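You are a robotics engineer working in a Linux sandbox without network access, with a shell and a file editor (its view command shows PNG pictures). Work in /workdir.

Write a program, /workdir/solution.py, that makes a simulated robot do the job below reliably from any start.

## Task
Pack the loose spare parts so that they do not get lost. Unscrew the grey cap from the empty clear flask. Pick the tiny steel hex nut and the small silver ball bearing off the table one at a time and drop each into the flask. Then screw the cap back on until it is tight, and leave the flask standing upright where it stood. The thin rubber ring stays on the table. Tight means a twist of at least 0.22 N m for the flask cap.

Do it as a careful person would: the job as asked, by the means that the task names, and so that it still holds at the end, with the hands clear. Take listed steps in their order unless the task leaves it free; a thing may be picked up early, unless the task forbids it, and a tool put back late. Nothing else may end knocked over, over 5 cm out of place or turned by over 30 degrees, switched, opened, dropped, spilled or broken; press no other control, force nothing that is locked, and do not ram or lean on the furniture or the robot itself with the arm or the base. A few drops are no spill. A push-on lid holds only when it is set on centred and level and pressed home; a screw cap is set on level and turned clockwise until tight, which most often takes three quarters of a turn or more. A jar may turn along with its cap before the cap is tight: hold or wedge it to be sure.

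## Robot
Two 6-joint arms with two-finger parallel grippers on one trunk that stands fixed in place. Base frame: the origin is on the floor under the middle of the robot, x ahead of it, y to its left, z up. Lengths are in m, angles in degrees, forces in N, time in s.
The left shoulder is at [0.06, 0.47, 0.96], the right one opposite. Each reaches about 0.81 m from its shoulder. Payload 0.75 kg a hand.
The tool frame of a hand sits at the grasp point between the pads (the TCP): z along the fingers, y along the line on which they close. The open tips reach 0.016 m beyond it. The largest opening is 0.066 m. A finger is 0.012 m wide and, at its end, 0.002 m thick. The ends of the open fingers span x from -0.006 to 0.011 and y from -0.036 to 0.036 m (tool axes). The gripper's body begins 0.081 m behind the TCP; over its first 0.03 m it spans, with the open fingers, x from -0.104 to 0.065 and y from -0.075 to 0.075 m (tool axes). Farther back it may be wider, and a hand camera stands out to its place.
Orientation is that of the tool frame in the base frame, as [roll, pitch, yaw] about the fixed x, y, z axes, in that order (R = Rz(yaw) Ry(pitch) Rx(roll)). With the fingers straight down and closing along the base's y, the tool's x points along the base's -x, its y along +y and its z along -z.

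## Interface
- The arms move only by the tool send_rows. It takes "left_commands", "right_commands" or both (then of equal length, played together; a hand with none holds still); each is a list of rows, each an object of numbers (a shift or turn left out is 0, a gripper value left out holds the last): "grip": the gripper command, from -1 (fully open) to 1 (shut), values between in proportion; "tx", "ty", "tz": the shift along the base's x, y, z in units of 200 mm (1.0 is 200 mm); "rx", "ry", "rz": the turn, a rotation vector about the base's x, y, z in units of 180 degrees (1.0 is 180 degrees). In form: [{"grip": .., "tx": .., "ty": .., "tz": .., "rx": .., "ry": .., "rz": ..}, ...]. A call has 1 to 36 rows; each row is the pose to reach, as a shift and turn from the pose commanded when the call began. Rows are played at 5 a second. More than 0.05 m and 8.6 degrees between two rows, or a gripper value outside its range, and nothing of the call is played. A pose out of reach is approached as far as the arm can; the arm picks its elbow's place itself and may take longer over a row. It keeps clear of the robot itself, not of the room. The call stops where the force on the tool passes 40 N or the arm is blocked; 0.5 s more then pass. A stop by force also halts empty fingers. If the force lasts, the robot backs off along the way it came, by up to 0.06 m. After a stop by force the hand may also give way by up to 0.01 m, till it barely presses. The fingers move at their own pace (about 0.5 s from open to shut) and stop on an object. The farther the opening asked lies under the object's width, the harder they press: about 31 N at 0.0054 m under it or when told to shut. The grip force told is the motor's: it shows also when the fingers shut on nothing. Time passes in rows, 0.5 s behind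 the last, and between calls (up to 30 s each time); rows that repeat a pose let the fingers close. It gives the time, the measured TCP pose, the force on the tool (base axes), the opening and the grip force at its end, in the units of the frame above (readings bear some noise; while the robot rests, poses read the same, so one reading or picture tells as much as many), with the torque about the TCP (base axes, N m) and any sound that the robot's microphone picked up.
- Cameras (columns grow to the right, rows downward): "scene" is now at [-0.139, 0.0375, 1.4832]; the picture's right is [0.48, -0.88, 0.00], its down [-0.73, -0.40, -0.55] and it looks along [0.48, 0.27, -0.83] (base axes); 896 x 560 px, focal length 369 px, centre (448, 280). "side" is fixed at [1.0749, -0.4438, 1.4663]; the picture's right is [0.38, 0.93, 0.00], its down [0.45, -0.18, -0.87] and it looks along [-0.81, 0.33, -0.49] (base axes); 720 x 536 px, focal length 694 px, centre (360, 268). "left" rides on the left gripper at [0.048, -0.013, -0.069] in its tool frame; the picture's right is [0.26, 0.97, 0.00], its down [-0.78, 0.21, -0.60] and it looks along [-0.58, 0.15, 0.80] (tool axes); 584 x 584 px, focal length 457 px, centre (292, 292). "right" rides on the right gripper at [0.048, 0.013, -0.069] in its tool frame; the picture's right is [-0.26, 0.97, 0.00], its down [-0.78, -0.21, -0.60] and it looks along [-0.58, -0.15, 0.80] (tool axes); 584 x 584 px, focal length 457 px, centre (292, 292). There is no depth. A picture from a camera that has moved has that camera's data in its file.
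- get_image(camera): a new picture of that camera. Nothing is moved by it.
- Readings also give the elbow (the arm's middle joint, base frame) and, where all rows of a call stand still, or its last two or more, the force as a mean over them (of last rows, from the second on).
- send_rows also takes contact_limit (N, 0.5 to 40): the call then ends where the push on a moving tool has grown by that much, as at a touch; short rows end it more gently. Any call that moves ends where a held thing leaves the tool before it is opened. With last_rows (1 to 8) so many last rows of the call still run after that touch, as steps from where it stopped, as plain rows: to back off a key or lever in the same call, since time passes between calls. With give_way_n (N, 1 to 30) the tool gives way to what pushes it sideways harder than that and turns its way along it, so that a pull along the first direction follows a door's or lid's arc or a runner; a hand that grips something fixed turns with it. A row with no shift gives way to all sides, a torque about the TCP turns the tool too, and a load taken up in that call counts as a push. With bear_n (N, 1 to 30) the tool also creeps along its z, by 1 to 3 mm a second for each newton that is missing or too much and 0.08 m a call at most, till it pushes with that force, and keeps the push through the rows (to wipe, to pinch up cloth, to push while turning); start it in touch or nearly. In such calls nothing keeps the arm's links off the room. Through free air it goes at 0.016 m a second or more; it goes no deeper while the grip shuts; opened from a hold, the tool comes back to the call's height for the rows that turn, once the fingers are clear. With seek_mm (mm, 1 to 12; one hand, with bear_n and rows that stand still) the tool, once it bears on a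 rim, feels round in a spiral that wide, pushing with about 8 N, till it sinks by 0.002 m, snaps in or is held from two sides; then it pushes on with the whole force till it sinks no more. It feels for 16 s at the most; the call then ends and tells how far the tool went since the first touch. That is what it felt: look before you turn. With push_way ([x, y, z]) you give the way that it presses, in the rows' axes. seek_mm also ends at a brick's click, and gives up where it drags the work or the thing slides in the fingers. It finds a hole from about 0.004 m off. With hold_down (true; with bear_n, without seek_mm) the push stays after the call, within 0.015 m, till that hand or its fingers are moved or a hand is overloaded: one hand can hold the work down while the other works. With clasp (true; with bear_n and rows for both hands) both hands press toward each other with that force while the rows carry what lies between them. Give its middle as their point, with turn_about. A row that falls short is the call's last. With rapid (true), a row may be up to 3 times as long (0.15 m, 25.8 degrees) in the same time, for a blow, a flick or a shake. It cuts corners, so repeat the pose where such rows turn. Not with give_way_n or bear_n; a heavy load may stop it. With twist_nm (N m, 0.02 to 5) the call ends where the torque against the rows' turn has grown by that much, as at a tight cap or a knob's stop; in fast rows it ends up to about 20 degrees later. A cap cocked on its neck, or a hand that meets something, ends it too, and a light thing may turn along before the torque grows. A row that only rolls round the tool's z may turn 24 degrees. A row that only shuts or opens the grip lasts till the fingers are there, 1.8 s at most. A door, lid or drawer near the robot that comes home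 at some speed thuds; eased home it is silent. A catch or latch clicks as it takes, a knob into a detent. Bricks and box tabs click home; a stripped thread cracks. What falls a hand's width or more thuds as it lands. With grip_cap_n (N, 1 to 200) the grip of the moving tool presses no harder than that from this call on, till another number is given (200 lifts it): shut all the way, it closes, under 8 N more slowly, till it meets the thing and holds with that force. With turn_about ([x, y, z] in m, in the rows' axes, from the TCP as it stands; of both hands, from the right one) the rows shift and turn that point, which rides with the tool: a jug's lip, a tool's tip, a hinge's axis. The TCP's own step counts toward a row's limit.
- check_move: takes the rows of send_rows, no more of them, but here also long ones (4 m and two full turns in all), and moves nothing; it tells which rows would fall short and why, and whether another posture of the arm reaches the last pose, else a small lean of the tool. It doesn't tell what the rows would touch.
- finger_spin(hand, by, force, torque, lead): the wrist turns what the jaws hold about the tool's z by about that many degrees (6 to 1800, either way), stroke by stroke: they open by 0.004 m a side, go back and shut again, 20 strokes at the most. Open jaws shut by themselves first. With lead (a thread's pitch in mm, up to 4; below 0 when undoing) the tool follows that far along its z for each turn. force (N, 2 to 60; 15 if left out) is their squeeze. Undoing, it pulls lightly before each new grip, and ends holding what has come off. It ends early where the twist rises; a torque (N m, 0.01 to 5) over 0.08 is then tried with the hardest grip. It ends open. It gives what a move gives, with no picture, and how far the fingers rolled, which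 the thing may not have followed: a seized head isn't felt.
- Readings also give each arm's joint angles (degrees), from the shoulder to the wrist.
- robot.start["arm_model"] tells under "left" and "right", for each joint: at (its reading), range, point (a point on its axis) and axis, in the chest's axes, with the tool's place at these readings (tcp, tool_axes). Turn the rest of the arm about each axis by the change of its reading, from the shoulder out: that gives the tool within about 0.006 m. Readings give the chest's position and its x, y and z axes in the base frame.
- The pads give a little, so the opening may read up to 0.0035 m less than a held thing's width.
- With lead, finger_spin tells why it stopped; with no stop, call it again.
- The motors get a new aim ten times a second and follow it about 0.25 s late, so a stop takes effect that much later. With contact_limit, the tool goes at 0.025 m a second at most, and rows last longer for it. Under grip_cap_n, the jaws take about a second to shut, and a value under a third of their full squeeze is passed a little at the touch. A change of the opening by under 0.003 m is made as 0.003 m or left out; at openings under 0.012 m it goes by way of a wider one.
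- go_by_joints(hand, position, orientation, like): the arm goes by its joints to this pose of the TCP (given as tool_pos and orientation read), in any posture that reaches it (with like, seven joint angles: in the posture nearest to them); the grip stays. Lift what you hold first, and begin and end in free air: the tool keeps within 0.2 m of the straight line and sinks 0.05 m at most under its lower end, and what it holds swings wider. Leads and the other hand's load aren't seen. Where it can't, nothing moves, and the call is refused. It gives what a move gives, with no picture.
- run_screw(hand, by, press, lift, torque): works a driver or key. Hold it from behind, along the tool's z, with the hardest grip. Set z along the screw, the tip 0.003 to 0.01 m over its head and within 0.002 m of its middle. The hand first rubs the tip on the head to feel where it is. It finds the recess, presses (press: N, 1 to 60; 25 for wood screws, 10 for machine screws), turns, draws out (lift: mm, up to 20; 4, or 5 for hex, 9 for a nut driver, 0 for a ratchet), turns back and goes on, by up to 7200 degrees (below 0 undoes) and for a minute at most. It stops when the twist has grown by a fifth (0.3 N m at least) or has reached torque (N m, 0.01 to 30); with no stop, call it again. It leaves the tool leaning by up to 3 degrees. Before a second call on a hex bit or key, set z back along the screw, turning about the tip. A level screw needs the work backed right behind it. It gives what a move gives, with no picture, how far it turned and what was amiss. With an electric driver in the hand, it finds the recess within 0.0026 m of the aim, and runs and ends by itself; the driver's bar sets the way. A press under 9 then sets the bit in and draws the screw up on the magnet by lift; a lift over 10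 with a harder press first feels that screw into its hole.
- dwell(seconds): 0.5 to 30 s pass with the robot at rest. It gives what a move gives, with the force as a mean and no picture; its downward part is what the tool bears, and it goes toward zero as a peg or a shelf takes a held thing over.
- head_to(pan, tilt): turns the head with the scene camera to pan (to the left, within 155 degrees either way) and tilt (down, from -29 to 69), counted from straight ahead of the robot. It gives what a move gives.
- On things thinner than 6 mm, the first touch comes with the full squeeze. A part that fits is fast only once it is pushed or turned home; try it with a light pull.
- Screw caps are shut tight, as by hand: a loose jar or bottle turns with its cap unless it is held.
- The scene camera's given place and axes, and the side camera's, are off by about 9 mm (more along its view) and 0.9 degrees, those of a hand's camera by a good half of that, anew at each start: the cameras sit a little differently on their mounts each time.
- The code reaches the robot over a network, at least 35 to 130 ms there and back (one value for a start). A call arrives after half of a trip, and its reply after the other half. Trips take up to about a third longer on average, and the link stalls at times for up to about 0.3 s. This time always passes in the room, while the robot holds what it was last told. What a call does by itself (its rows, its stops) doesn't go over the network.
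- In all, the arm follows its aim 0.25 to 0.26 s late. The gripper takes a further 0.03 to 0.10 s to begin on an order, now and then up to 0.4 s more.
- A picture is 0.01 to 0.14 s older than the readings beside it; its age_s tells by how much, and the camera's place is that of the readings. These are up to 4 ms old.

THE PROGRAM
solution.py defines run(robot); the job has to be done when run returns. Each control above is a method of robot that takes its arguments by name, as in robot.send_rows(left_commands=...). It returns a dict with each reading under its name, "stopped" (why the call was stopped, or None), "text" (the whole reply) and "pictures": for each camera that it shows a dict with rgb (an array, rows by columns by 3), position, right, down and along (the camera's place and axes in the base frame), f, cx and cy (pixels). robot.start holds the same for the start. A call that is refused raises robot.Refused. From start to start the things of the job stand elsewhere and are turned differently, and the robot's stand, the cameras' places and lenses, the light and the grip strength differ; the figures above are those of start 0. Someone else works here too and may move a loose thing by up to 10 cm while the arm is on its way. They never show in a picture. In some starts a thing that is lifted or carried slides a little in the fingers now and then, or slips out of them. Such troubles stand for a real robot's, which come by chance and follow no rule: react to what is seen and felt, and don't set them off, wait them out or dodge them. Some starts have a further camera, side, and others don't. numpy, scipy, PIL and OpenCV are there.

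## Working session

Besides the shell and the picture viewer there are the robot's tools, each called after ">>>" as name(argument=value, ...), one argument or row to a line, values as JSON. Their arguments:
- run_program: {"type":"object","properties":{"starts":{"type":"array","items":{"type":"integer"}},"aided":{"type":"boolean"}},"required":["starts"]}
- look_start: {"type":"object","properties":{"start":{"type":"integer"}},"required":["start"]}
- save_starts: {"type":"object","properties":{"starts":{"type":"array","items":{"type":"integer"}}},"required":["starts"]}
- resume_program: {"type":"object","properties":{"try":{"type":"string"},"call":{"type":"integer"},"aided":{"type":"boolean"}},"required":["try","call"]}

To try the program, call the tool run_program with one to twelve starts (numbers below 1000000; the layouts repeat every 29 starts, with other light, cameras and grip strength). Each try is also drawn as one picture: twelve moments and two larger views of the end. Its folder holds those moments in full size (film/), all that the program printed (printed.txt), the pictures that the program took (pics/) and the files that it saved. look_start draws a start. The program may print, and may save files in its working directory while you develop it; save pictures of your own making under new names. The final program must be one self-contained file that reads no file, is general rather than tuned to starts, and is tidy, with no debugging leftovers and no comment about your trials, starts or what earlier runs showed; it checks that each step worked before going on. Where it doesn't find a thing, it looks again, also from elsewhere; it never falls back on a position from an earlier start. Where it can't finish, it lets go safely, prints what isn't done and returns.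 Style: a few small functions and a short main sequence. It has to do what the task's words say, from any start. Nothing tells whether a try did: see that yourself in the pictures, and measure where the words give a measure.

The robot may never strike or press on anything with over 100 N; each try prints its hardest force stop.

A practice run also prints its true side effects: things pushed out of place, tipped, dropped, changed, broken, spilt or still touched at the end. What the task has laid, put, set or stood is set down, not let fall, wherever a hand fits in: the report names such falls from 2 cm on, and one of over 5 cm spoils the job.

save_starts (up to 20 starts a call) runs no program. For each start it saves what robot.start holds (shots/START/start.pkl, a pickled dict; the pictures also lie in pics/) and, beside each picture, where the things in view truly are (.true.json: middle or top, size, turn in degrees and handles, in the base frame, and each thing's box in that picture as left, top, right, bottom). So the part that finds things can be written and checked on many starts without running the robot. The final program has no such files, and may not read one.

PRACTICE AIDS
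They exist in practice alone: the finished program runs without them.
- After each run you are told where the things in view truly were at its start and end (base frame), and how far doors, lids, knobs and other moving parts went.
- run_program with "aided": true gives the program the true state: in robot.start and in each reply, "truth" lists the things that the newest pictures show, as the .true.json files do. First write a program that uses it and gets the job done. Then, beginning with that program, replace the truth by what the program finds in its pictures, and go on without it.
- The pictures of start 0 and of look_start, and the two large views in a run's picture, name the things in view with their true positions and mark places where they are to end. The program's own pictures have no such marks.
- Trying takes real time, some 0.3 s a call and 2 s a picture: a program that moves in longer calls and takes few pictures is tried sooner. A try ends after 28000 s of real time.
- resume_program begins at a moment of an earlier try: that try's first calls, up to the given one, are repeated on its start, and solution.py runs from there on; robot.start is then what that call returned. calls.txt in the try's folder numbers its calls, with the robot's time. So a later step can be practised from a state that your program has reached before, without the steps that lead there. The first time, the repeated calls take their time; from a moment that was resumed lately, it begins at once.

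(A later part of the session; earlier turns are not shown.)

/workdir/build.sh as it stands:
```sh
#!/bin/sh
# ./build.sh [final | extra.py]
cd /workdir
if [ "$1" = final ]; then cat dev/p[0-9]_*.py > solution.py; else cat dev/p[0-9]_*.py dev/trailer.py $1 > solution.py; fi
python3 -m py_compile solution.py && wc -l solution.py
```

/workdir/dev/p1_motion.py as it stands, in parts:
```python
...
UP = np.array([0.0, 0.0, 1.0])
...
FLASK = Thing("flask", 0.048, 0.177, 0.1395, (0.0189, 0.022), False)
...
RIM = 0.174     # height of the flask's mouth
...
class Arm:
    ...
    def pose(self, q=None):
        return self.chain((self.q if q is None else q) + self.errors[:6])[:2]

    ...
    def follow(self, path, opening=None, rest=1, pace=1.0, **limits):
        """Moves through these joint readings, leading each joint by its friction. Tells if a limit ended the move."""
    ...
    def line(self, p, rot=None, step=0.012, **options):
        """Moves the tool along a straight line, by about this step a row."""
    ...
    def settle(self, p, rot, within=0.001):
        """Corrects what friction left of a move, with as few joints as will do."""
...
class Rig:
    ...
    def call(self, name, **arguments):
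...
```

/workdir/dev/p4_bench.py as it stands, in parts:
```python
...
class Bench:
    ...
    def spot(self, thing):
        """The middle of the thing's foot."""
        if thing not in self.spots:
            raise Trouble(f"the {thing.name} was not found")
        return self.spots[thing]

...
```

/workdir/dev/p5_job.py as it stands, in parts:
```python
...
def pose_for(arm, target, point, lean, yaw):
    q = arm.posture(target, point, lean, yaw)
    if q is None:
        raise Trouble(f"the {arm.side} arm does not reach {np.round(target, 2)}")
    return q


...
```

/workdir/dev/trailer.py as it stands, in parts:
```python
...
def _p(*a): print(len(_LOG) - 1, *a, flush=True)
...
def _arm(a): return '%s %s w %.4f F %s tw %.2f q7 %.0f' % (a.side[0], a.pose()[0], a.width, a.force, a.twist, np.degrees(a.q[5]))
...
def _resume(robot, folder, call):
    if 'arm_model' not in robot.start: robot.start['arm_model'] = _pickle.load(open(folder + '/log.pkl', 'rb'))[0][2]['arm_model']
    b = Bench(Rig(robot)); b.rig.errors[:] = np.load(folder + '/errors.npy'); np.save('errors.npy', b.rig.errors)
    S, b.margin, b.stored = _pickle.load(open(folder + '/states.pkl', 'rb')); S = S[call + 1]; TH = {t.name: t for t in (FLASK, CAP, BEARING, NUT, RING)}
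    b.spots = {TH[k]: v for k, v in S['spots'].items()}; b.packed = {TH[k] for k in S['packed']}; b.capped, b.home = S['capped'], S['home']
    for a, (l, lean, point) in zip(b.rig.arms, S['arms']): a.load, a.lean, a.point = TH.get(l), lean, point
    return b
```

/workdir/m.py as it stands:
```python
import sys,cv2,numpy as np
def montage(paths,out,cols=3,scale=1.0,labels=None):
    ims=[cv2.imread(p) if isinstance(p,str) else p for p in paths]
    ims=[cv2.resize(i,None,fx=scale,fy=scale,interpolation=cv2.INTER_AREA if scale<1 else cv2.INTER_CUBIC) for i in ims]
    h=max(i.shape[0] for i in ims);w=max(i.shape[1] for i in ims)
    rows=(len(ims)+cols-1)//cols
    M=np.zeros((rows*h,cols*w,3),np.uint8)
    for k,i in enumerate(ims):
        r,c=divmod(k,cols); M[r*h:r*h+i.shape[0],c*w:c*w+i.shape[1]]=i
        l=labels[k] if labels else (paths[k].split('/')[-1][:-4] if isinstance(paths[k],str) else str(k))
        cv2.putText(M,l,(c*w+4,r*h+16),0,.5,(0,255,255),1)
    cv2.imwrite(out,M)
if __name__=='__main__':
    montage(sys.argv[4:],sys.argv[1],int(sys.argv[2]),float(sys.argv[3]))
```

```bash
cd /workdir; head -72 runs/013_start0/printed.txt | cut -c1-130; python3 m.py v/a.png 4 0.65 $(ls runs/013_start0/pics/*left.png | head -10) runs/012_start0/pics/15[67]_right.png $(ls runs/012_start0/pics/*_right.png | tail -1) 2>&1 | tail -1; ls runs/012_start0/pics/*png | tail -9
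```

```text
0 OFF [0.002 0.    0.   ]
1   line [1.  2.8 1.7] l [0.3615 0.118  1.004 ] w 0.0416 F [-4.3  3.8 -4.1] tw 0.03 q7 158
7   settle [-0.1  0.3  0.4]
8   line [ 0.  -0.4  9.5] l [0.3605 0.1149 0.9999] w 0.0416 F [ 2.8 -2.3 15. ] tw 0.00 q7 158
9      T [0.365, 0.114, 0.993] 162.0 3 [0.362, 0.116, 0.887] -170.0 0
9    H r [0.3607 0.119  0.8858] w 0.0436 F [ 0.  -0.7  2.8] tw -0.04 q7 -1
10   line [ 0.3  0.6 -4. ] l [0.3588 0.1158 0.9993] w 0.0416 F [-11.3  15.1  -3.8] tw 0.03 q7 159
10 OFF [-0.002  0.     0.   ]
11   line [-1.4  0.1 -2.9] l [0.3551 0.1154 0.9994] w 0.0416 F [ 13.8 -13.5   1.7] tw 0.03 q7 158
16   settle [-0.1  0.1 -1.8]
17   line [-0.7  0.7  9.1] l [0.3558 0.116  0.9994] w 0.0416 F [ 11.6 -13.3   9.6] tw -0.06 q7 158
18      T [0.36, 0.115, 0.992] 162.0 2 [0.363, 0.116, 0.887] -170.0 0
18    H r [0.3608 0.119  0.8859] w 0.0436 F [-0.3 -1.3  2.7] tw 0.03 q7 -1
19   line [ 0.1  0.5 -0.4] l [0.3586 0.1157 1.0029] w 0.0416 F [-13.6  13.8  -6.6] tw -0.06 q7 158
19 OFF [0.    0.002 0.   ]
20   line [-0.7 -1.  -2.5] l [0.3578 0.1162 0.9998] w 0.0416 F [ 14.9 -18.2   3.5] tw 0.03 q7 158
21   settle [ 0.3  0.5 -0.5]
22   line [0.3 0.5 0. ] l [0.3588 0.1177 0.9904] w 0.0416 F [ 0.9 -2.   6.7] tw -0.06 q7 158
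23      T [0.363, 0.117, 0.983] 163.0 2 [0.363, 0.116, 0.887] -170.0 0
23    H r [0.3607 0.1191 0.8859] w 0.0436 F [ 0.2 -0.7  2.3] tw 0.01 q7 -1
24   line [ 0.4  0.6 -0.7] l [0.3589 0.1158 1.0027] w 0.0416 F [-12.   14.3  -6.3] tw 0.02 q7 158
24 OFF [ 0.    -0.002  0.   ]
25   line [-0.4 -0.7  0.3] l [0.3581 0.1125 1.0027] w 0.0416 F [-7.1  8.4 -1.4] tw -0.02 q7 158
27   settle [-0.  -0.6  0.7]
28   line [ 0.6 -1.5  7.1] l [0.3591 0.1118 0.9975] w 0.0416 F [  8.5 -10.9  21.4] tw -0.05 q7 158
29      T [0.364, 0.111, 0.991] 162.0 3 [0.363, 0.116, 0.887] -170.0 0
29    H r [0.3609 0.1191 0.8858] w 0.0436 F [0.1 0.6 2.7] tw 0.01 q7 -1
30   line [ 0.8  1.5 -6.5] l [0.3592 0.1167 0.9968] w 0.0416 F [-10.5  10.2  -3.6] tw 0.03 q7 158
30 OFF [0.0035 0.     0.    ]
31   line [-1.8  0.6 -3.4] l [0.3602 0.1158 0.9989] w 0.0416 F [ 3.1 -4.2 -6.3] tw 0.01 q7 158
34   settle [ 0.2 -0.5  0.2]
35   line [ 1.7 -2.7  7.8] l [0.3637 0.1125 0.9982] w 0.0416 F [ 8.5 -8.7 20.9] tw 0.02 q7 158
36      T [0.368, 0.111, 0.992] 163.0 3 [0.363, 0.116, 0.887] -170.0 0
36    H r [0.3609 0.119  0.8857] w 0.0436 F [-0.8 -1.8  3. ] tw 0.03 q7 -1
37   line [-1.1  0.9 -4.4] l [0.3574 0.1161 0.9989] w 0.0416 F [ 2.3 -0.2 -6.6] tw 0.06 q7 158
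37 OFF [-0.0035  0.      0.    ]
38   line [ 1.7  0.7 -3. ] l [0.3567 0.1159 0.9993] w 0.0416 F [ 16.5 -16.7   3.1] tw 0.01 q7 158
44   settle [ 0.  -1.1 -0.2]
45   line [ 1.6 -2.4  7.6] l [0.3566 0.1128 0.998 ] w 0.0416 F [  8.6 -11.   18.6] tw 0.02 q7 158
46      T [0.361, 0.112, 0.992] 162.0 2 [0.363, 0.116, 0.887] -170.0 0
46    H r [0.3611 0.119  0.8858] w 0.0436 F [ 1.1 -0.4  2.3] tw 0.09 q7 -0
47   line [-2.3 -0.4 -4.1] l [0.3562 0.1149 0.9993] w 0.0416 F [-12.5  10.5  -3.6] tw 0.05 q7 158
47 OFF [0.     0.0035 0.    ]
48   line [-2.  -1.9 -2.8] l [0.3565 0.1169 0.9995] w 0.0416 F [ 12.9 -19.2   5.4] tw 0.08 q7 158
54   settle [-0.8 -0.5 -1.9]
55   line [-0.2 -0.4 -1.1] l [0.3583 0.1183 0.9893] w 0.0416 F [ 1.  -1.9  6. ] tw -0.04 q7 158
56      T [0.363, 0.117, 0.983] 163.0 3 [0.362, 0.116, 0.887] -169.0 1
56    H r [0.3601 0.1201 0.8861] w 0.0436 F [0.3 0.  2.6] tw -0.04 q7 -1
57   line [ 0.1  0.5 -1.2] l [0.3586 0.1157 1.0021] w 0.0416 F [-11.4  14.7  -6.7] tw 0.03 q7 158
57 OFF [ 0.     -0.0035  0.    ]
58   line [-0.7  0.2 -0.7] l [0.3577 0.112  1.0016] w 0.0416 F [-11.8  13.7  -2.8] tw 0.04 q7 158
59   settle [ 0.  -0.3 -0.4]
60   line [ 1.1 -1.1  7. ] l [0.3596 0.1106 0.9973] w 0.0416 F [  7.4 -10.   20.7] tw -0.02 q7 158
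61      T [0.364, 0.11, 0.991] 162.0 3 [0.362, 0.116, 0.887] -170.0 1
61    H r [0.3608 0.1197 0.8858] w 0.0436 F [ 0.4 -0.9  3.2] tw 0.04 q7 -1
62   line [ 0.3  0.3 -3.3] l [0.3587 0.1155 1.0001] w 0.0416 F [ 7.9 -9.3 -2.2] tw -0.02 q7 158
66   settle [0.5 0.4 0.2]
67   line [ 1.6 -1.2 16. ] l [0.3601 0.114  0.9833] w 0.0416 F [ 5.4 -6.4 25.6] tw 0.07 q7 158
68      T [0.365, 0.112, 0.978] 164.0 13 [0.363, 0.115, 0.887] -170.0 1
69   STOP stopped in row 7 (left hand): the torque grew by the amount asked; the commanded pose is now the measured one
70      T [0.365, 0.112, 0.975] 149.0 12 [0.364, 0.115, 0.887] -170.0 1
71 l [0.3611 0.1141 0.9805] w 0.0416 F [ 0.7 -0.5  0.7] tw -0.32 q7 141 H tq [-0.23, 0.1, -0.24]
72 l [0.3606 0.1138 0.9813] w 0.0416 F [-8.9  8.9 -6.4] tw -0.17 q7 136 H tq [0.0, 0.11, -0.14]
73 l [0.3596 0.1142 0.9818] w 0.0416 F [-10.3   9.8  -7. ] tw -0.16 q7 132 H tq [-0.02, 0.17, -0.24]
74      T [0.364, 0.112, 0.976] 138.0 11 [0.363, 0.116, 0.887] -170.0 1
75 l [0.3595 0.114  0.9827] w 0.0416 F [-10.6  10.6  -7.8] tw -0.15 q7 128 H tq [-0.01, 0.06, -0.19]
76 l [0.3592 0.1141 0.9832] w 0.0416 F [-12.2  11.7  -5.6] tw -0.03 q7 123 H tq [0.0, 0.01, -0.07]
77 l [0.3593 0.1138 0.9839] w 0.0416 F [-6.5  6.1 -1.6] tw -0.01 q7 119 H tq [0.21, -0.03, -0.03]
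78      T [0.363, 0.112, 0.978] 126.0 11 [0.363, 0.116, 0.888] -170.0 1
79 l [0.3592 0.1138 0.9848] w 0.0416 F [-12.4  12.   -5.2] tw -0.01 q7 115 H tq [0.17, -0.06, 0.0]
80 l [0.3592 0.1137 0.9847] w 0.0416 F [-12.7  12.9  -5. ] tw -0.02 q7 111 H tq [0.02, 0.03, -0.04]
81 l [0.359  0.1138 0.9849] w 0.0416 F [-12.   11.   -4.9] tw -0.04 q7 108 H tq [0.02, 0.05, -0.11]

runs/012_start0/pics/144_left.png
runs/012_start0/pics/154_left.png
runs/012_start0/pics/155_left.png
runs/012_start0/pics/157_left.png
runs/012_start0/pics/160_left.png
runs/012_start0/pics/161_right.png
runs/012_start0/pics/163_left.png
runs/012_start0/pics/165_left.png
runs/012_start0/pics/170_left.png
```

```bash
cd /workdir && cat > dev/x1.py <<'E'
def _MAIN(robot):
    b=_resume(robot,'/workdir/runs/012_start0',132); W,H=b.rig.arms
    def goal(gap,off=np.zeros(3)): return W.pose(pose_for(W, b.spot(FLASK) + UP * (RIM + gap)+off+[0,.002,0], W.point, 0, 2.8))
    def truth():
        robot.get_image(camera='left'); c,f=_T['flask cap'],_T['water flask']; _p('     T',c['centre'],c['yaw'],c['tilt'],f['centre'],f['yaw'],f['tilt'])
    for off in [(2.5,0),(0,-2.5),(-2.5,0),(0,2.5)]:
        off=np.r_[off,0]*1e-3; _p('OFF',off); W.line(*goal(.003,off)); W.settle(*goal(.003,off),within=.0006); truth()
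        o=b.rig.call('send_rows',left_commands=[{}]*3,bear_n=6,seek_mm=4); W.lead[:]=0; _p(o['stopped'],o['text'][:400].replace('\n',' | ')); _p(_arm(W),o['time'])
        truth(); _p('   H',_arm(H)); W.line(*goal(.005),step=.004)
    W.settle(*goal(.003)); o=b.rig.call('send_rows',left_commands=[{}]*3,bear_n=6,seek_mm=4); W.lead[:]=0; truth()
    if W.pose()[0][2]>.985: return
    W.line(*goal(-.031),step=.003); truth()
    W.follow([W.q+np.radians([0,0,0,0,0,-240])],pace=.5,twist_nm=.3); truth()
    for i in range(18):
        o=b.rig.call('send_rows',left_commands=[dict(rz=-4/180)]*3); _p(_arm(W),'H tq',o['right_wrist_torque'])
        if i%3==2: truth()
        if W.twist>.7: break
    truth(); _p(_T['flask cap'])
E
./build.sh dev/x1.py
```

```text
941 solution.py
```

>>> resume_program(
  try="012_start0",
  call=132,
  aided=true,
)

```text
start 0: the program ran to its end; ended at 379 s after 44 calls; force stops 0; side effects: water flask is still touched; water flask/cap is still touched; picture: runs/014_start0/film.png
truly, at the start (base frame, m): water flask middle [0.466, 0.112, 0.887], turned -174.0 degrees; small ball bearing middle [0.399, 0.247, 0.804], turned -53.0 degrees; steel nut middle [0.592, 0.061, 0.802], turned 111.0 degrees; flask cap middle [0.466, 0.112, 0.959], turned -174.0 degrees
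truly, at the end (base frame, m): water flask middle [0.361, 0.117, 0.888], turned -168.0 degrees; small ball bearing middle [0.356, 0.119, 0.812], turned -128.0 degrees; steel nut middle [0.361, 0.108, 0.808], turned 45.0 degrees; flask cap middle [0.367, 0.114, 0.984], turned 164.0 degrees; o-ring middle [0.58, -0.081, 0.801], turned -90.0 degrees
197 0.8858] w 0.0432 F [ 0.1 -0.8  1.8] tw 0.42 q7 1
16   line [ 3.1 -2.4 -6.4] l [0.3616 0.1148 0.9969] w 0.0416 F [-12.2   7.6   7.7] tw -0.02 q7 158
16 OFF [-0.0025  0.      0.    ]
17   line [ 3.4 -1.4 -4. ] l [0.3593 0.1158 0.9974] w 0.0416 F [  9.3 -14.6  18. ] tw -0.13 q7 158
23   settle [ 0.4  0.2 -0.3]
24      T [0.361, 0.116, 0.994] 162.0 6 [0.36, 0.117, 0.887] -169.0 1
25   STOP stopped in row 3 (left hand): it sank and bears again, or is held from two sides; the commanded pose is now the measured one
25 stopped in row 3 (left hand): it sank and bears again, or is held from two sides; the commanded pose is now the measured one time: 330.8 | left_tool_pos: [0.3584, 0.1134, 0.9902] | left_orientation: [179.6, -5.2, -70.4] | left_wrist_force: [-0.1, 0.4, 0.8] | left_mean force: [4.41, -3.23, 10.26] | left_wrist_torque: [0.05, 0.26, -0.03] | left_grip_width: 0.0416 | left_grasp_force: 31.1 | left_joint angles: [49.1, 18.3, 0.0, 78.8, 2.4, 78.1, 158.2] | left_elbow: [0.159, 0.356, 1.2259] | right_tool_pos: [0.3434, 0.1294, 0.896] | right_orientat
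25 l [0.357  0.1141 0.9874] w 0.0416 F [-0.1  0.4  0.8] tw 0.01 q7 158 330.8
26      T [0.362, 0.112, 0.982] 164.0 16 [0.361, 0.116, 0.887] -169.0 0
26    H r [0.3599 0.1201 0.8856] w 0.0432 F [-0.6  0.3 -2.7] tw 0.09 q7 -0
27   line [-1.5 -2.9 -3. ] l [0.3569 0.1143 1.0003] w 0.0416 F [-12.8  11.7  -6.9] tw -0.04 q7 158
27 OFF [0.     0.0025 0.    ]
28   line [-2.4 -2.9 -2.9] l [0.356  0.1168 0.9984] w 0.0416 F [ 12.  -18.7   2.2] tw 0.05 q7 158
34   settle [ 0.6  0.  -1.9]
35      T [0.364, 0.118, 0.994] 165.0 20 [0.359, 0.118, 0.888] -168.0 5
36 None time: 356.3 | left_tool_pos: [0.3622, 0.1168, 0.9922] | left_orientation: [177.3, -1.4, -69.8] | left_wrist_force: [8.3, -6.6, 12.7] | left_mean force: [0.16, -2.2, 12.23] | left_wrist_torque: [-0.15, -0.23, -0.05] | left_grip_width: 0.0416 | left_grasp_force: 31.1 | left_joint angles: [48.2, 21.3, 0.0, 73.7, 3.1, 84.6, 158.0] | left_elbow: [0.17, 0.347, 1.218] | right_tool_pos: [0.3425, 0.1302, 0.897] | right_orientat
36 l [0.3609 0.1176 0.9893] w 0.0416 F [ 8.3 -6.6 12.7] tw 0.06 q7 158 356.3
37      T [0.365, 0.116, 0.984] 165.0 22 [0.36, 0.117, 0.888] -168.0 4
37    H r [0.359  0.1209 0.8866] w 0.0432 F [-0.8 -0.3  0.9] tw 0.16 q7 -0
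38   line [-2.7  1.8 -8.5] l [0.3558 0.119  0.9948] w 0.0416 F [-0.4  6.5 -8.1] tw 0.05 q7 158
42   settle [-0.2  0.7 -1.9]
44      T [0.367, 0.114, 0.984] 164.0 21 [0.361, 0.117, 0.888] -168.0 4
44 end; sim time 379.2 cpu 1
```

```bash
cd /workdir; cat runs/014_start0/printed.txt | cut -c1-420 | head -50
```

```text
0 OFF [0.0025 0.     0.    ]
1   line [ 0.5  3.1 -1.1] l [0.3615 0.1203 1.0002] w 0.0416 F [  8.9 -10.7   4.2] tw 0.04 q7 158
4   settle [0.1 0.2 0.5]
5      T [0.365, 0.116, 0.995] 163.0 3 [0.363, 0.116, 0.887] -170.0 0
6 None time: 291.0 | left_tool_pos: [0.3568, 0.1107, 1.0013] | left_orientation: [178.7, -4.2, -70.4] | left_wrist_force: [11.5, -10.0, 18.8] | left_mean force: [2.8, -1.48, 11.84] | left_wrist_torque: [0.63, 0.15, -0.01] | left_grip_width: 0.0416 | left_grasp_force: 30.7 | left_joint angles: [49.3, 19.2, 0.0, 75.3, 2.8, 82.0, 158.5] | left_elbow: [0.161, 0.353, 1.224] | right_tool_pos: [0.3432, 0.1293, 0.8966] | rig
6 l [0.3555 0.1115 0.9984] w 0.0416 F [ 11.5 -10.   18.8] tw 0.00 q7 158 291.0
7      T [0.36, 0.11, 0.992] 162.0 2 [0.361, 0.116, 0.887] -169.0 1
7    H r [0.3597 0.12   0.8862] w 0.0436 F [-0.8 -2.3  2.4] tw -0.29 q7 -2
8   line [-3.8 -3.7 -4.7] l [0.3547 0.1136 0.9986] w 0.0416 F [-7.6  7.4  4.3] tw 0.06 q7 158
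8 OFF [ 0.     -0.0025  0.    ]
9   line [-2.6 -0.7 -3.3] l [0.3558 0.1141 0.998 ] w 0.0416 F [-10.2   9.    1.6] tw 0.06 q7 158
12   settle [-0.3 -0.3  0.5]
13      T [0.362, 0.113, 0.995] 162.0 4 [0.361, 0.117, 0.887] -169.0 0
14 None time: 313.6 | left_tool_pos: [0.3651, 0.1125, 1.0011] | left_orientation: [177.7, -4.5, -74.3] | left_wrist_force: [-16.6, 11.2, 8.3] | left_mean force: [0.41, -2.19, 11.62] | left_wrist_torque: [-0.2, 0.09, -0.01] | left_grip_width: 0.0416 | left_grasp_force: 30.6 | left_joint angles: [47.8, 20.4, 0.0, 73.5, 4.2, 83.1, 152.9] | left_elbow: [0.168, 0.3511, 1.221] | right_tool_pos: [0.3448, 0.129, 0.8962] | ri
14 l [0.3636 0.1133 0.9979] w 0.0416 F [-16.6  11.2   8.3] tw 0.01 q7 153 313.6
15      T [0.368, 0.112, 0.992] 158.0 3 [0.363, 0.116, 0.887] -169.0 2
15    H r [0.3612 0.1197 0.8858] w 0.0432 F [ 0.1 -0.8  1.8] tw 0.42 q7 1
16   line [ 3.1 -2.4 -6.4] l [0.3616 0.1148 0.9969] w 0.0416 F [-12.2   7.6   7.7] tw -0.02 q7 158
16 OFF [-0.0025  0.      0.    ]
17   line [ 3.4 -1.4 -4. ] l [0.3593 0.1158 0.9974] w 0.0416 F [  9.3 -14.6  18. ] tw -0.13 q7 158
23   settle [ 0.4  0.2 -0.3]
24      T [0.361, 0.116, 0.994] 162.0 6 [0.36, 0.117, 0.887] -169.0 1
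25   STOP stopped in row 3 (left hand): it sank and bears again, or is held from two sides; the commanded pose is now the measured one
25 stopped in row 3 (left hand): it sank and bears again, or is held from two sides; the commanded pose is now the measured one time: 330.8 | left_tool_pos: [0.3584, 0.1134, 0.9902] | left_orientation: [179.6, -5.2, -70.4] | left_wrist_force: [-0.1, 0.4, 0.8] | left_mean force: [4.41, -3.23, 10.26] | left_wrist_torque: [0.05, 0.26, -0.03] | left_grip_width: 0.0416 | left_grasp_force: 31.1 | left_joint angles: [49.1, 
25 l [0.357  0.1141 0.9874] w 0.0416 F [-0.1  0.4  0.8] tw 0.01 q7 158 330.8
26      T [0.362, 0.112, 0.982] 164.0 16 [0.361, 0.116, 0.887] -169.0 0
26    H r [0.3599 0.1201 0.8856] w 0.0432 F [-0.6  0.3 -2.7] tw 0.09 q7 -0
27   line [-1.5 -2.9 -3. ] l [0.3569 0.1143 1.0003] w 0.0416 F [-12.8  11.7  -6.9] tw -0.04 q7 158
27 OFF [0.     0.0025 0.    ]
28   line [-2.4 -2.9 -2.9] l [0.356  0.1168 0.9984] w 0.0416 F [ 12.  -18.7   2.2] tw 0.05 q7 158
34   settle [ 0.6  0.  -1.9]
35      T [0.364, 0.118, 0.994] 165.0 20 [0.359, 0.118, 0.888] -168.0 5
36 None time: 356.3 | left_tool_pos: [0.3622, 0.1168, 0.9922] | left_orientation: [177.3, -1.4, -69.8] | left_wrist_force: [8.3, -6.6, 12.7] | left_mean force: [0.16, -2.2, 12.23] | left_wrist_torque: [-0.15, -0.23, -0.05] | left_grip_width: 0.0416 | left_grasp_force: 31.1 | left_joint angles: [48.2, 21.3, 0.0, 73.7, 3.1, 84.6, 158.0] | left_elbow: [0.17, 0.347, 1.218] | right_tool_pos: [0.3425, 0.1302, 0.897] | righ
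36 l [0.3609 0.1176 0.9893] w 0.0416 F [ 8.3 -6.6 12.7] tw 0.06 q7 158 356.3
37      T [0.365, 0.116, 0.984] 165.0 22 [0.36, 0.117, 0.888] -168.0 4
37    H r [0.359  0.1209 0.8866] w 0.0432 F [-0.8 -0.3  0.9] tw 0.16 q7 -0
38   line [-2.7  1.8 -8.5] l [0.3558 0.119  0.9948] w 0.0416 F [-0.4  6.5 -8.1] tw 0.05 q7 158
42   settle [-0.2  0.7 -1.9]
44      T [0.367, 0.114, 0.984] 164.0 21 [0.361, 0.117, 0.888] -168.0 4
44 end; sim time 379.2 cpu 1
```

```bash
cd /workdir && ls && ls dev runs && cat build.sh && wc -l dev/p*.py && cat dev/p1_motion.py
```

```text
__pycache__
an1.py
build.sh
dev
m.py
pics
runs
shots
solution.py
start0
v
dev:
__pycache__
ba.py
ba2.py
ba3.py
ba4.py
cal.py
cal2.py
chk.py
crops.py
design.py
fr.py
fr2.py
kin.py
metric.py
mkobs.py
motion.py
off.py
off2.py
p1_motion.py
p2_vision.py
p3_cal.py
p4_bench.py
p5_job.py
t1.py
t10.py
t11.py
t12.py
t13.py
t14.py
t15.py
t16.py
t17.py
t18.py
t2.py
t3.py
t4.py
t5.py
t6.py
t7.py
t8.py
t9.py
tracks.py
trailer.py
util.py
vision.py
x1.py

runs:
003_start0
004_start0
004_start6
005_start0
006_start0
007_start0
008_start0
009_start0
010_start13
010_start19
010_start22
010_start4
010_start5
010_start9
011_start0
011_start4
012_start0
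012_start4
013_start0
014_start0
#!/bin/sh
# ./build.sh [final | extra.py]
cd /workdir
if [ "$1" = final ]; then cat dev/p[0-9]_*.py > solution.py; else cat dev/p[0-9]_*.py dev/trailer.py $1 > solution.py; fi
python3 -m py_compile solution.py && wc -l solution.py
  268 dev/p1_motion.py
  142 dev/p2_vision.py
   73 dev/p3_cal.py
  125 dev/p4_bench.py
  248 dev/p5_job.py
  856 total
"""Packs a hex nut and a ball bearing into a screw-capped flask.

One arm holds the flask from the side while the other works the cap from above. The joints are
soft and read a few degrees off, so the arms first calibrate themselves from their own pictures,
and each grasp is steered by the camera of the hand that makes it. Lengths in m, angles in rad.
"""
import itertools
from collections import namedtuple

import cv2
import numpy as np
from scipy.spatial.transform import Rotation

UP = np.array([0.0, 0.0, 1.0])
SIDES = ("left", "right")
JOINTS = [0, 1, 3, 4, 5, 6]   # the third entry of a joint reading is a dummy
FULL_OPEN = 0.066
PARK = np.radians([0, -25, 100, 0, 105, 0])
SURVEY = np.radians([[9, -24, 119, 19, 46, 27], [37, 11, 73, 9, 47, 113], [69, -11, 94, 8, 77, 39],
                     [57, -30, 99, -3, 106, 50], [58, -14, 108, -51, 101, -22], [54, -16, 101, -22, 112, -34],
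                     [60, 19, 48, -17, 92, 12], [15, 6, 79, 24, 108, 33]])

# The hand in its tool frame: spheres (x, y, z, radius) that cover it, the corners of a finger
# (y counted from its inner face), and the leading corners of both open fingers.
HAND = np.array([[0.004, 0.034, 0.007, 0.009], [0.003, 0.04, -0.015, 0.014], [0, 0.046, -0.045, 0.024],
                 [0, 0.055, -0.085, 0.033], [0, 0, -0.1, 0.05], [0.045, 0, -0.09, 0.03], [-0.055, 0, -0.11, 0.035],
                 [-0.095, 0, -0.11, 0.04], [0, 0, -0.15, 0.05]])
HAND = np.r_[HAND, HAND[:4] * [1, -1, 1, 1]]
FINGER = np.array([[0.0087, 0, 0.016], [0.0087, 0.002, 0.016], [0, 0, 0.016],
                   [0.022, 0, -0.05], [0.022, 0.03, -0.05], [-0.022, 0, -0.05], [-0.022, 0.03, -0.05]])
TIPS = np.array([[0.0086, -0.033, 0.016], [0.0086, 0.033, 0.016]])

# A thing is known by the radii of its round edges, at a level over its foot, and by bare table around it.
Thing = namedtuple("Thing", "name width height level rings alone")
FLASK = Thing("flask", 0.048, 0.177, 0.1395, (0.0189, 0.022), False)
CAP = Thing("cap", 0.044, 0.036, 0.036, (0.0218,), False)
BEARING = Thing("bearing", 0.028, 0.008, 0.0085, (0.0052, 0.008, 0.0116, 0.014), False)
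NUT = Thing("nut", 0.011, 0.005, 0.005, (0.0052,), True)
RING = Thing("ring", 0.022, 0.002, 0.002, (0.01,), True)
TABLE = 0.8     # about the height of the table top; each thing's own foot is measured
RIM = 0.174     # height of the flask's mouth
SEAT = 0.141    # height of the tight cap's foot

# How a thing is taken: at what height over its foot, by what point of the tool, with what opening, and
# how far back along the fingers the hand stops to look.
Grasp = namedtuple("Grasp", "height point opening backs")
GRASPS = {FLASK: Grasp(0.087, np.array([0.003, 0, 0]), FULL_OPEN, (0.1, 0.055)),
          CAP: Grasp(0.0, np.array([0, 0, 0.025]), FULL_OPEN, (0.07, 0.038)),
          BEARING: Grasp(0.0, np.array([0.0055, 0, 0.015]), 0.048, (0.12, 0.025)),
          NUT: Grasp(0.0, np.array([0.0055, 0, 0.014]), 0.03, (0.12, 0.025))}
SIDEWAYS = np.radians(81)   # lean of the hand that holds the flask
LEANS = np.radians([0, 10, 20, 30, 40, 50, 60])
YAWS = np.radians([0, 30, -30, 60, -60, 90, -90, 120, -120, 155, -155])


class Trouble(Exception):
    """A step did not work."""


def unit(v):
    return np.asarray(v, float) / np.linalg.norm(v)


def apart(a, b):
    """Distance as seen from above."""
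    return np.linalg.norm(np.asarray(a)[..., :2] - np.asarray(b)[..., :2], axis=-1)


def turn(vector):
    """Rotation matrix of a rotation vector."""
    return cv2.Rodrigues(np.asarray(vector, float))[0]


def turn_vector(matrix):
    return Rotation.from_matrix(matrix).as_rotvec()


# ---------------------------------------------------------------- arms

class Arm:
    """Kinematics and motion of one arm. Its poses are true ones: readings plus calibrated offsets."""

    def __init__(self, rig, side, errors):
        model, chest = rig.robot.start["arm_model"][side], np.array(rig.robot.start["chest position"])
        self.rig, self.side = rig, side
        self.errors = errors      # joint offsets (6), camera shift (3) and turn (3)
        self.lead = np.zeros(6)   # how far the command stands ahead of each joint
        self.load = None          # the thing in its fingers,
        self.point = self.lean = None   # the point of the tool where that sits, and the lean it was taken with
        self.at = np.radians(model["at"])[JOINTS]
        self.axes = np.array([unit(model["axis"][j]) for j in JOINTS])
        self.points = np.array(model["point"])[JOINTS] + chest
        self.limits = np.radians(model["range"])[JOINTS].T
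        self.tcp = np.array(model["tcp"]) + chest
        self.frame = Rotation.from_matrix(np.transpose(model["tool_axes"])).as_matrix()
        self.shoulder = self.points[1]
        self.sense = np.sign(self.axes[5] @ self.frame[:, 2])   # the last joint's way that turns a cap shut
        self.read(rig.robot.start)

    def chain(self, q):
        """Tool pose for these joint angles, with the joints' axes and points."""
        rot, shift, axes, points = np.eye(3), np.zeros(3), [], []
        for axis, point, angle in zip(self.axes, self.points, q - self.at):
            axes.append(rot @ axis)
            points.append(rot @ point + shift)
            step = turn(axis * angle)
            shift, rot = shift + rot @ (point - step @ point), rot @ step
        return rot @ self.tcp + shift, rot @ self.frame, np.array(axes), np.array(points)

    def invert(self, p, rot, q):
        """Joint angles near q whose chain gives this pose, or None."""
        for _ in range(30):
            p0, rot0, axes, points = self.chain(q)
            miss = np.r_[p - p0, turn_vector(rot @ rot0.T)]
            if np.abs(miss).max() < 2e-5:
                return q
            jac = np.hstack([np.cross(axes, p0 - points), axes]).T
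            step = np.linalg.solve(jac.T @ jac + 1e-5 * np.eye(6), jac.T @ miss)
            q = np.clip(q + step * min(1, 0.3 / np.abs(step).max()), self.limits[0] - 0.1, self.limits[1] + 0.1)
        return None

    def read(self, reply):
        rough = np.radians(reply[self.side + "_joint angles"])[JOINTS]
        rot = Rotation.from_euler("xyz", reply[self.side + "_orientation"], degrees=True).as_matrix()
        fine = self.invert(np.array(reply[self.side + "_tool_pos"]), rot, rough)
        self.q = fine if fine is not None and np.abs(fine - rough).max() < 0.004 else rough
        self.width = reply[self.side + "_grip_width"]
        self.force = np.array(reply[self.side + "_wrist_force"])
        self.twist = float(np.dot(reply[self.side + "_wrist_torque"], rot[:, 2]))

    def pose(self, q=None):
        return self.chain((self.q if q is None else q) + self.errors[:6])[:2]

    def spheres(self, q):
        """Middles and radii of spheres that cover hand and forearm."""
        p, rot, _, points = self.chain(q + self.errors[:6])
        return np.r_[p + HAND[:, :3] @ rot.T, np.linspace(points[4], points[2], 6)], np.r_[HAND[:, 3], [0.045] * 6]

    def solve(self, p, rot, seed):
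        """Joint readings at which the tool truly has this pose, or None if it is out of easy reach."""
        true = self.invert(p, rot, seed + self.errors[:6])
        if true is None:
            return None
        q = true - self.errors[:6]
        return q if np.all((q > self.limits[0] + 0.05) & (q < self.limits[1] - 0.05)) and q[2] > 0.5 else None

    def posture(self, target, point, lean, yaw):
        """Joint readings that bring a point of the tool to the target, or None.

        The fingers point down, then lean toward the heading of the target from the shoulder plus the yaw."""
        heading = np.arctan2(*(target - self.shoulder)[1::-1])
        rot = turn(UP * (heading + yaw)) @ turn([0, np.pi - lean, 0])
        seed = np.array([heading * self.axes[0, 2], 0.2, 1.3, 0, 1.3 - lean * 1.2, -self.sense * yaw])
        return self.solve(target - rot @ point, rot, seed)

    def levers(self, q):
        """Lever of the arm's weight about each joint."""
        p, _, axes, points = self.chain(q)
        return -np.cross(axes, (p + points[4]) / 2 - points)[:, 2]

    def friction(self, q):
        """How far the command leads each joint while it slides."""
        return np.radians([0.15, 0.25 + 1.7 * abs(self.levers(q)[1]), 0.35, 0.13, 0.22, 0.13])

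    def aim(self, q):
        """The command that carries the arm's weight at q."""
        return q - np.radians([0, 2.8, 1.5, 0, 0, 0]) * self.levers(q)

    def steps(self, start, end, pace):
        """Joint angles on the straight way from start to end that lie at most a row apart."""
        poses = [self.chain(q)[:2] for q in np.linspace(start, end, 5)]
        size = max(max(np.linalg.norm(a[0] - b[0]) / 0.04, np.linalg.norm(turn_vector(a[1] @ b[1].T)) / 0.135)
                   for a, b in zip(poses, poses[1:]))
        return list(np.linspace(start, end, 2 + int(4 * size / pace))[1:])

    def follow(self, path, opening=None, rest=1, pace=1.0, **limits):
        """Moves through these joint readings, leading each joint by its friction. Tells if a limit ended the move."""
        lead, last, aims = self.lead, self.q, [self.aim(self.q) + self.lead]
        for q in path:
            way = np.sign(q - last) * (np.abs(q - last) > 5e-4)
            lead, last = np.where(way == 0, lead, way * np.maximum(self.friction(q), way * lead)), q
            aims += self.steps(aims[-1], self.aim(q) + lead, pace)
        poses = [self.chain(aim)[:2] for aim in aims + aims[-1:] * rest]
        for first in range(0, len(poses) - 1, 36):
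            (p0, rot0), *ahead = poses[first:first + 37]
            rows = [dict(zip(("tx", "ty", "tz", "rx", "ry", "rz"), map(float, np.r_[(p - p0) / 0.2, turn_vector(rot @ rot0.T) / np.pi])))
                    for p, rot in ahead]
            if opening is not None:
                rows[0]["grip"] = 1 - 2 * min(opening / FULL_OPEN, 1)
            stopped = self.rig.call("send_rows", **{self.side + "_commands": rows}, **limits)["stopped"]
            if stopped:
                self.lead = np.zeros(6)
                if not limits:
                    raise Trouble(f"the {self.side} arm was {stopped}")
                return True
        stuck = self.friction(self.q) * 1.15 + np.radians(0.12)
        self.lead = np.clip(aims[-1] - self.aim(self.q), -stuck, stuck)
        return False

    def line(self, p, rot=None, step=0.012, **options):
        """Moves the tool along a straight line, by about this step a row."""
        p0, rot0 = self.pose()
        change = np.zeros(3) if rot is None else turn_vector(rot @ rot0.T)
        count = 1 + int(max(np.linalg.norm(p - p0) / step, np.linalg.norm(change) / 0.09))
        path = [self.q]
        for part in np.arange(1, count + 1) / count:
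            path.append(self.solve(p0 + part * (p - p0), turn(part * change) @ rot0, path[-1]))
            if path[-1] is None:
                raise Trouble(f"the {self.side} arm does not reach {np.round(p, 3)}")
        return self.follow(path[1:], **options)

    def settle(self, p, rot, within=0.001):
        """Corrects what friction left of a move, with as few joints as will do."""
        least = np.radians([0.06, 0.3, 0.2, 0.15, 0.35, 0.3])
        weight = np.r_[1 / within, 1 / within, 400, 50, 50, 30]
        for _ in range(6):
            p0, rot0, axes, points = self.chain(self.q + self.errors[:6])
            miss = np.r_[p - p0, turn_vector(rot @ rot0.T)] * weight
            if max(np.hypot(*miss[:2]), abs(miss[2]), np.hypot(*miss[3:5])) < 1:
                return
            jac = np.hstack([np.cross(axes, p0 - points), axes]).T * weight[:, None]
            options = []
            for used in list(itertools.product((0, 1), repeat=6))[1:]:
                step = np.linalg.lstsq(jac * used, miss, rcond=None)[0]
                step = np.sign(step) * np.maximum(np.abs(step), least) * used
                options.append((np.sum((miss - jac @ step) ** 2) + np.sum((jac * least * used / 2) ** 2), step))
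            self.follow([self.q + min(options, key=lambda option: option[0])[1]], rest=0)

    def grip(self, opening):
        self.follow([self.q], opening, rest=4)


class Rig:
    """The robot with its calibration."""

    def __init__(self, robot):
        self.robot = robot
        self.errors = np.zeros(30)   # of the left arm (12), the right arm (12) and the scene camera (6)
        self.arms = [Arm(self, side, self.errors[12 * i:12 * i + 12]) for i, side in enumerate(SIDES)]

    def call(self, name, **arguments):
        try:
            reply = getattr(self.robot, name)(**arguments)
        except self.robot.Refused as refusal:
            raise Trouble(f"{name} was refused: {refusal}") from refusal
        for arm in self.arms:
            arm.read(reply)
        return reply

    def other(self, arm):
        return self.arms[arm is self.arms[0]]

    def look(self, arm=None):
        """A new picture of a hand's camera, or of the scene camera."""
        camera = arm.side if arm else "scene"
        return View(self.robot.get_image(camera=camera)["pictures"][camera], arm.errors if arm else self.errors[24:], arm)

    def survey(self, count):
        """Pictures of the table from all sides, from well above all that stands on it; each count has other sides."""
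        shift = [0, -9, 7][count % 3]
        self.call("head_to", pan=shift, tilt=45)
        views = [self.look()]
        for arm in self.arms:
            for q in SURVEY:
                arm.follow([q + np.radians([shift, 0, 0, 0, 0, 0])], rest=2)
                views.append(self.look(arm))
            arm.follow([PARK])
        return views
```

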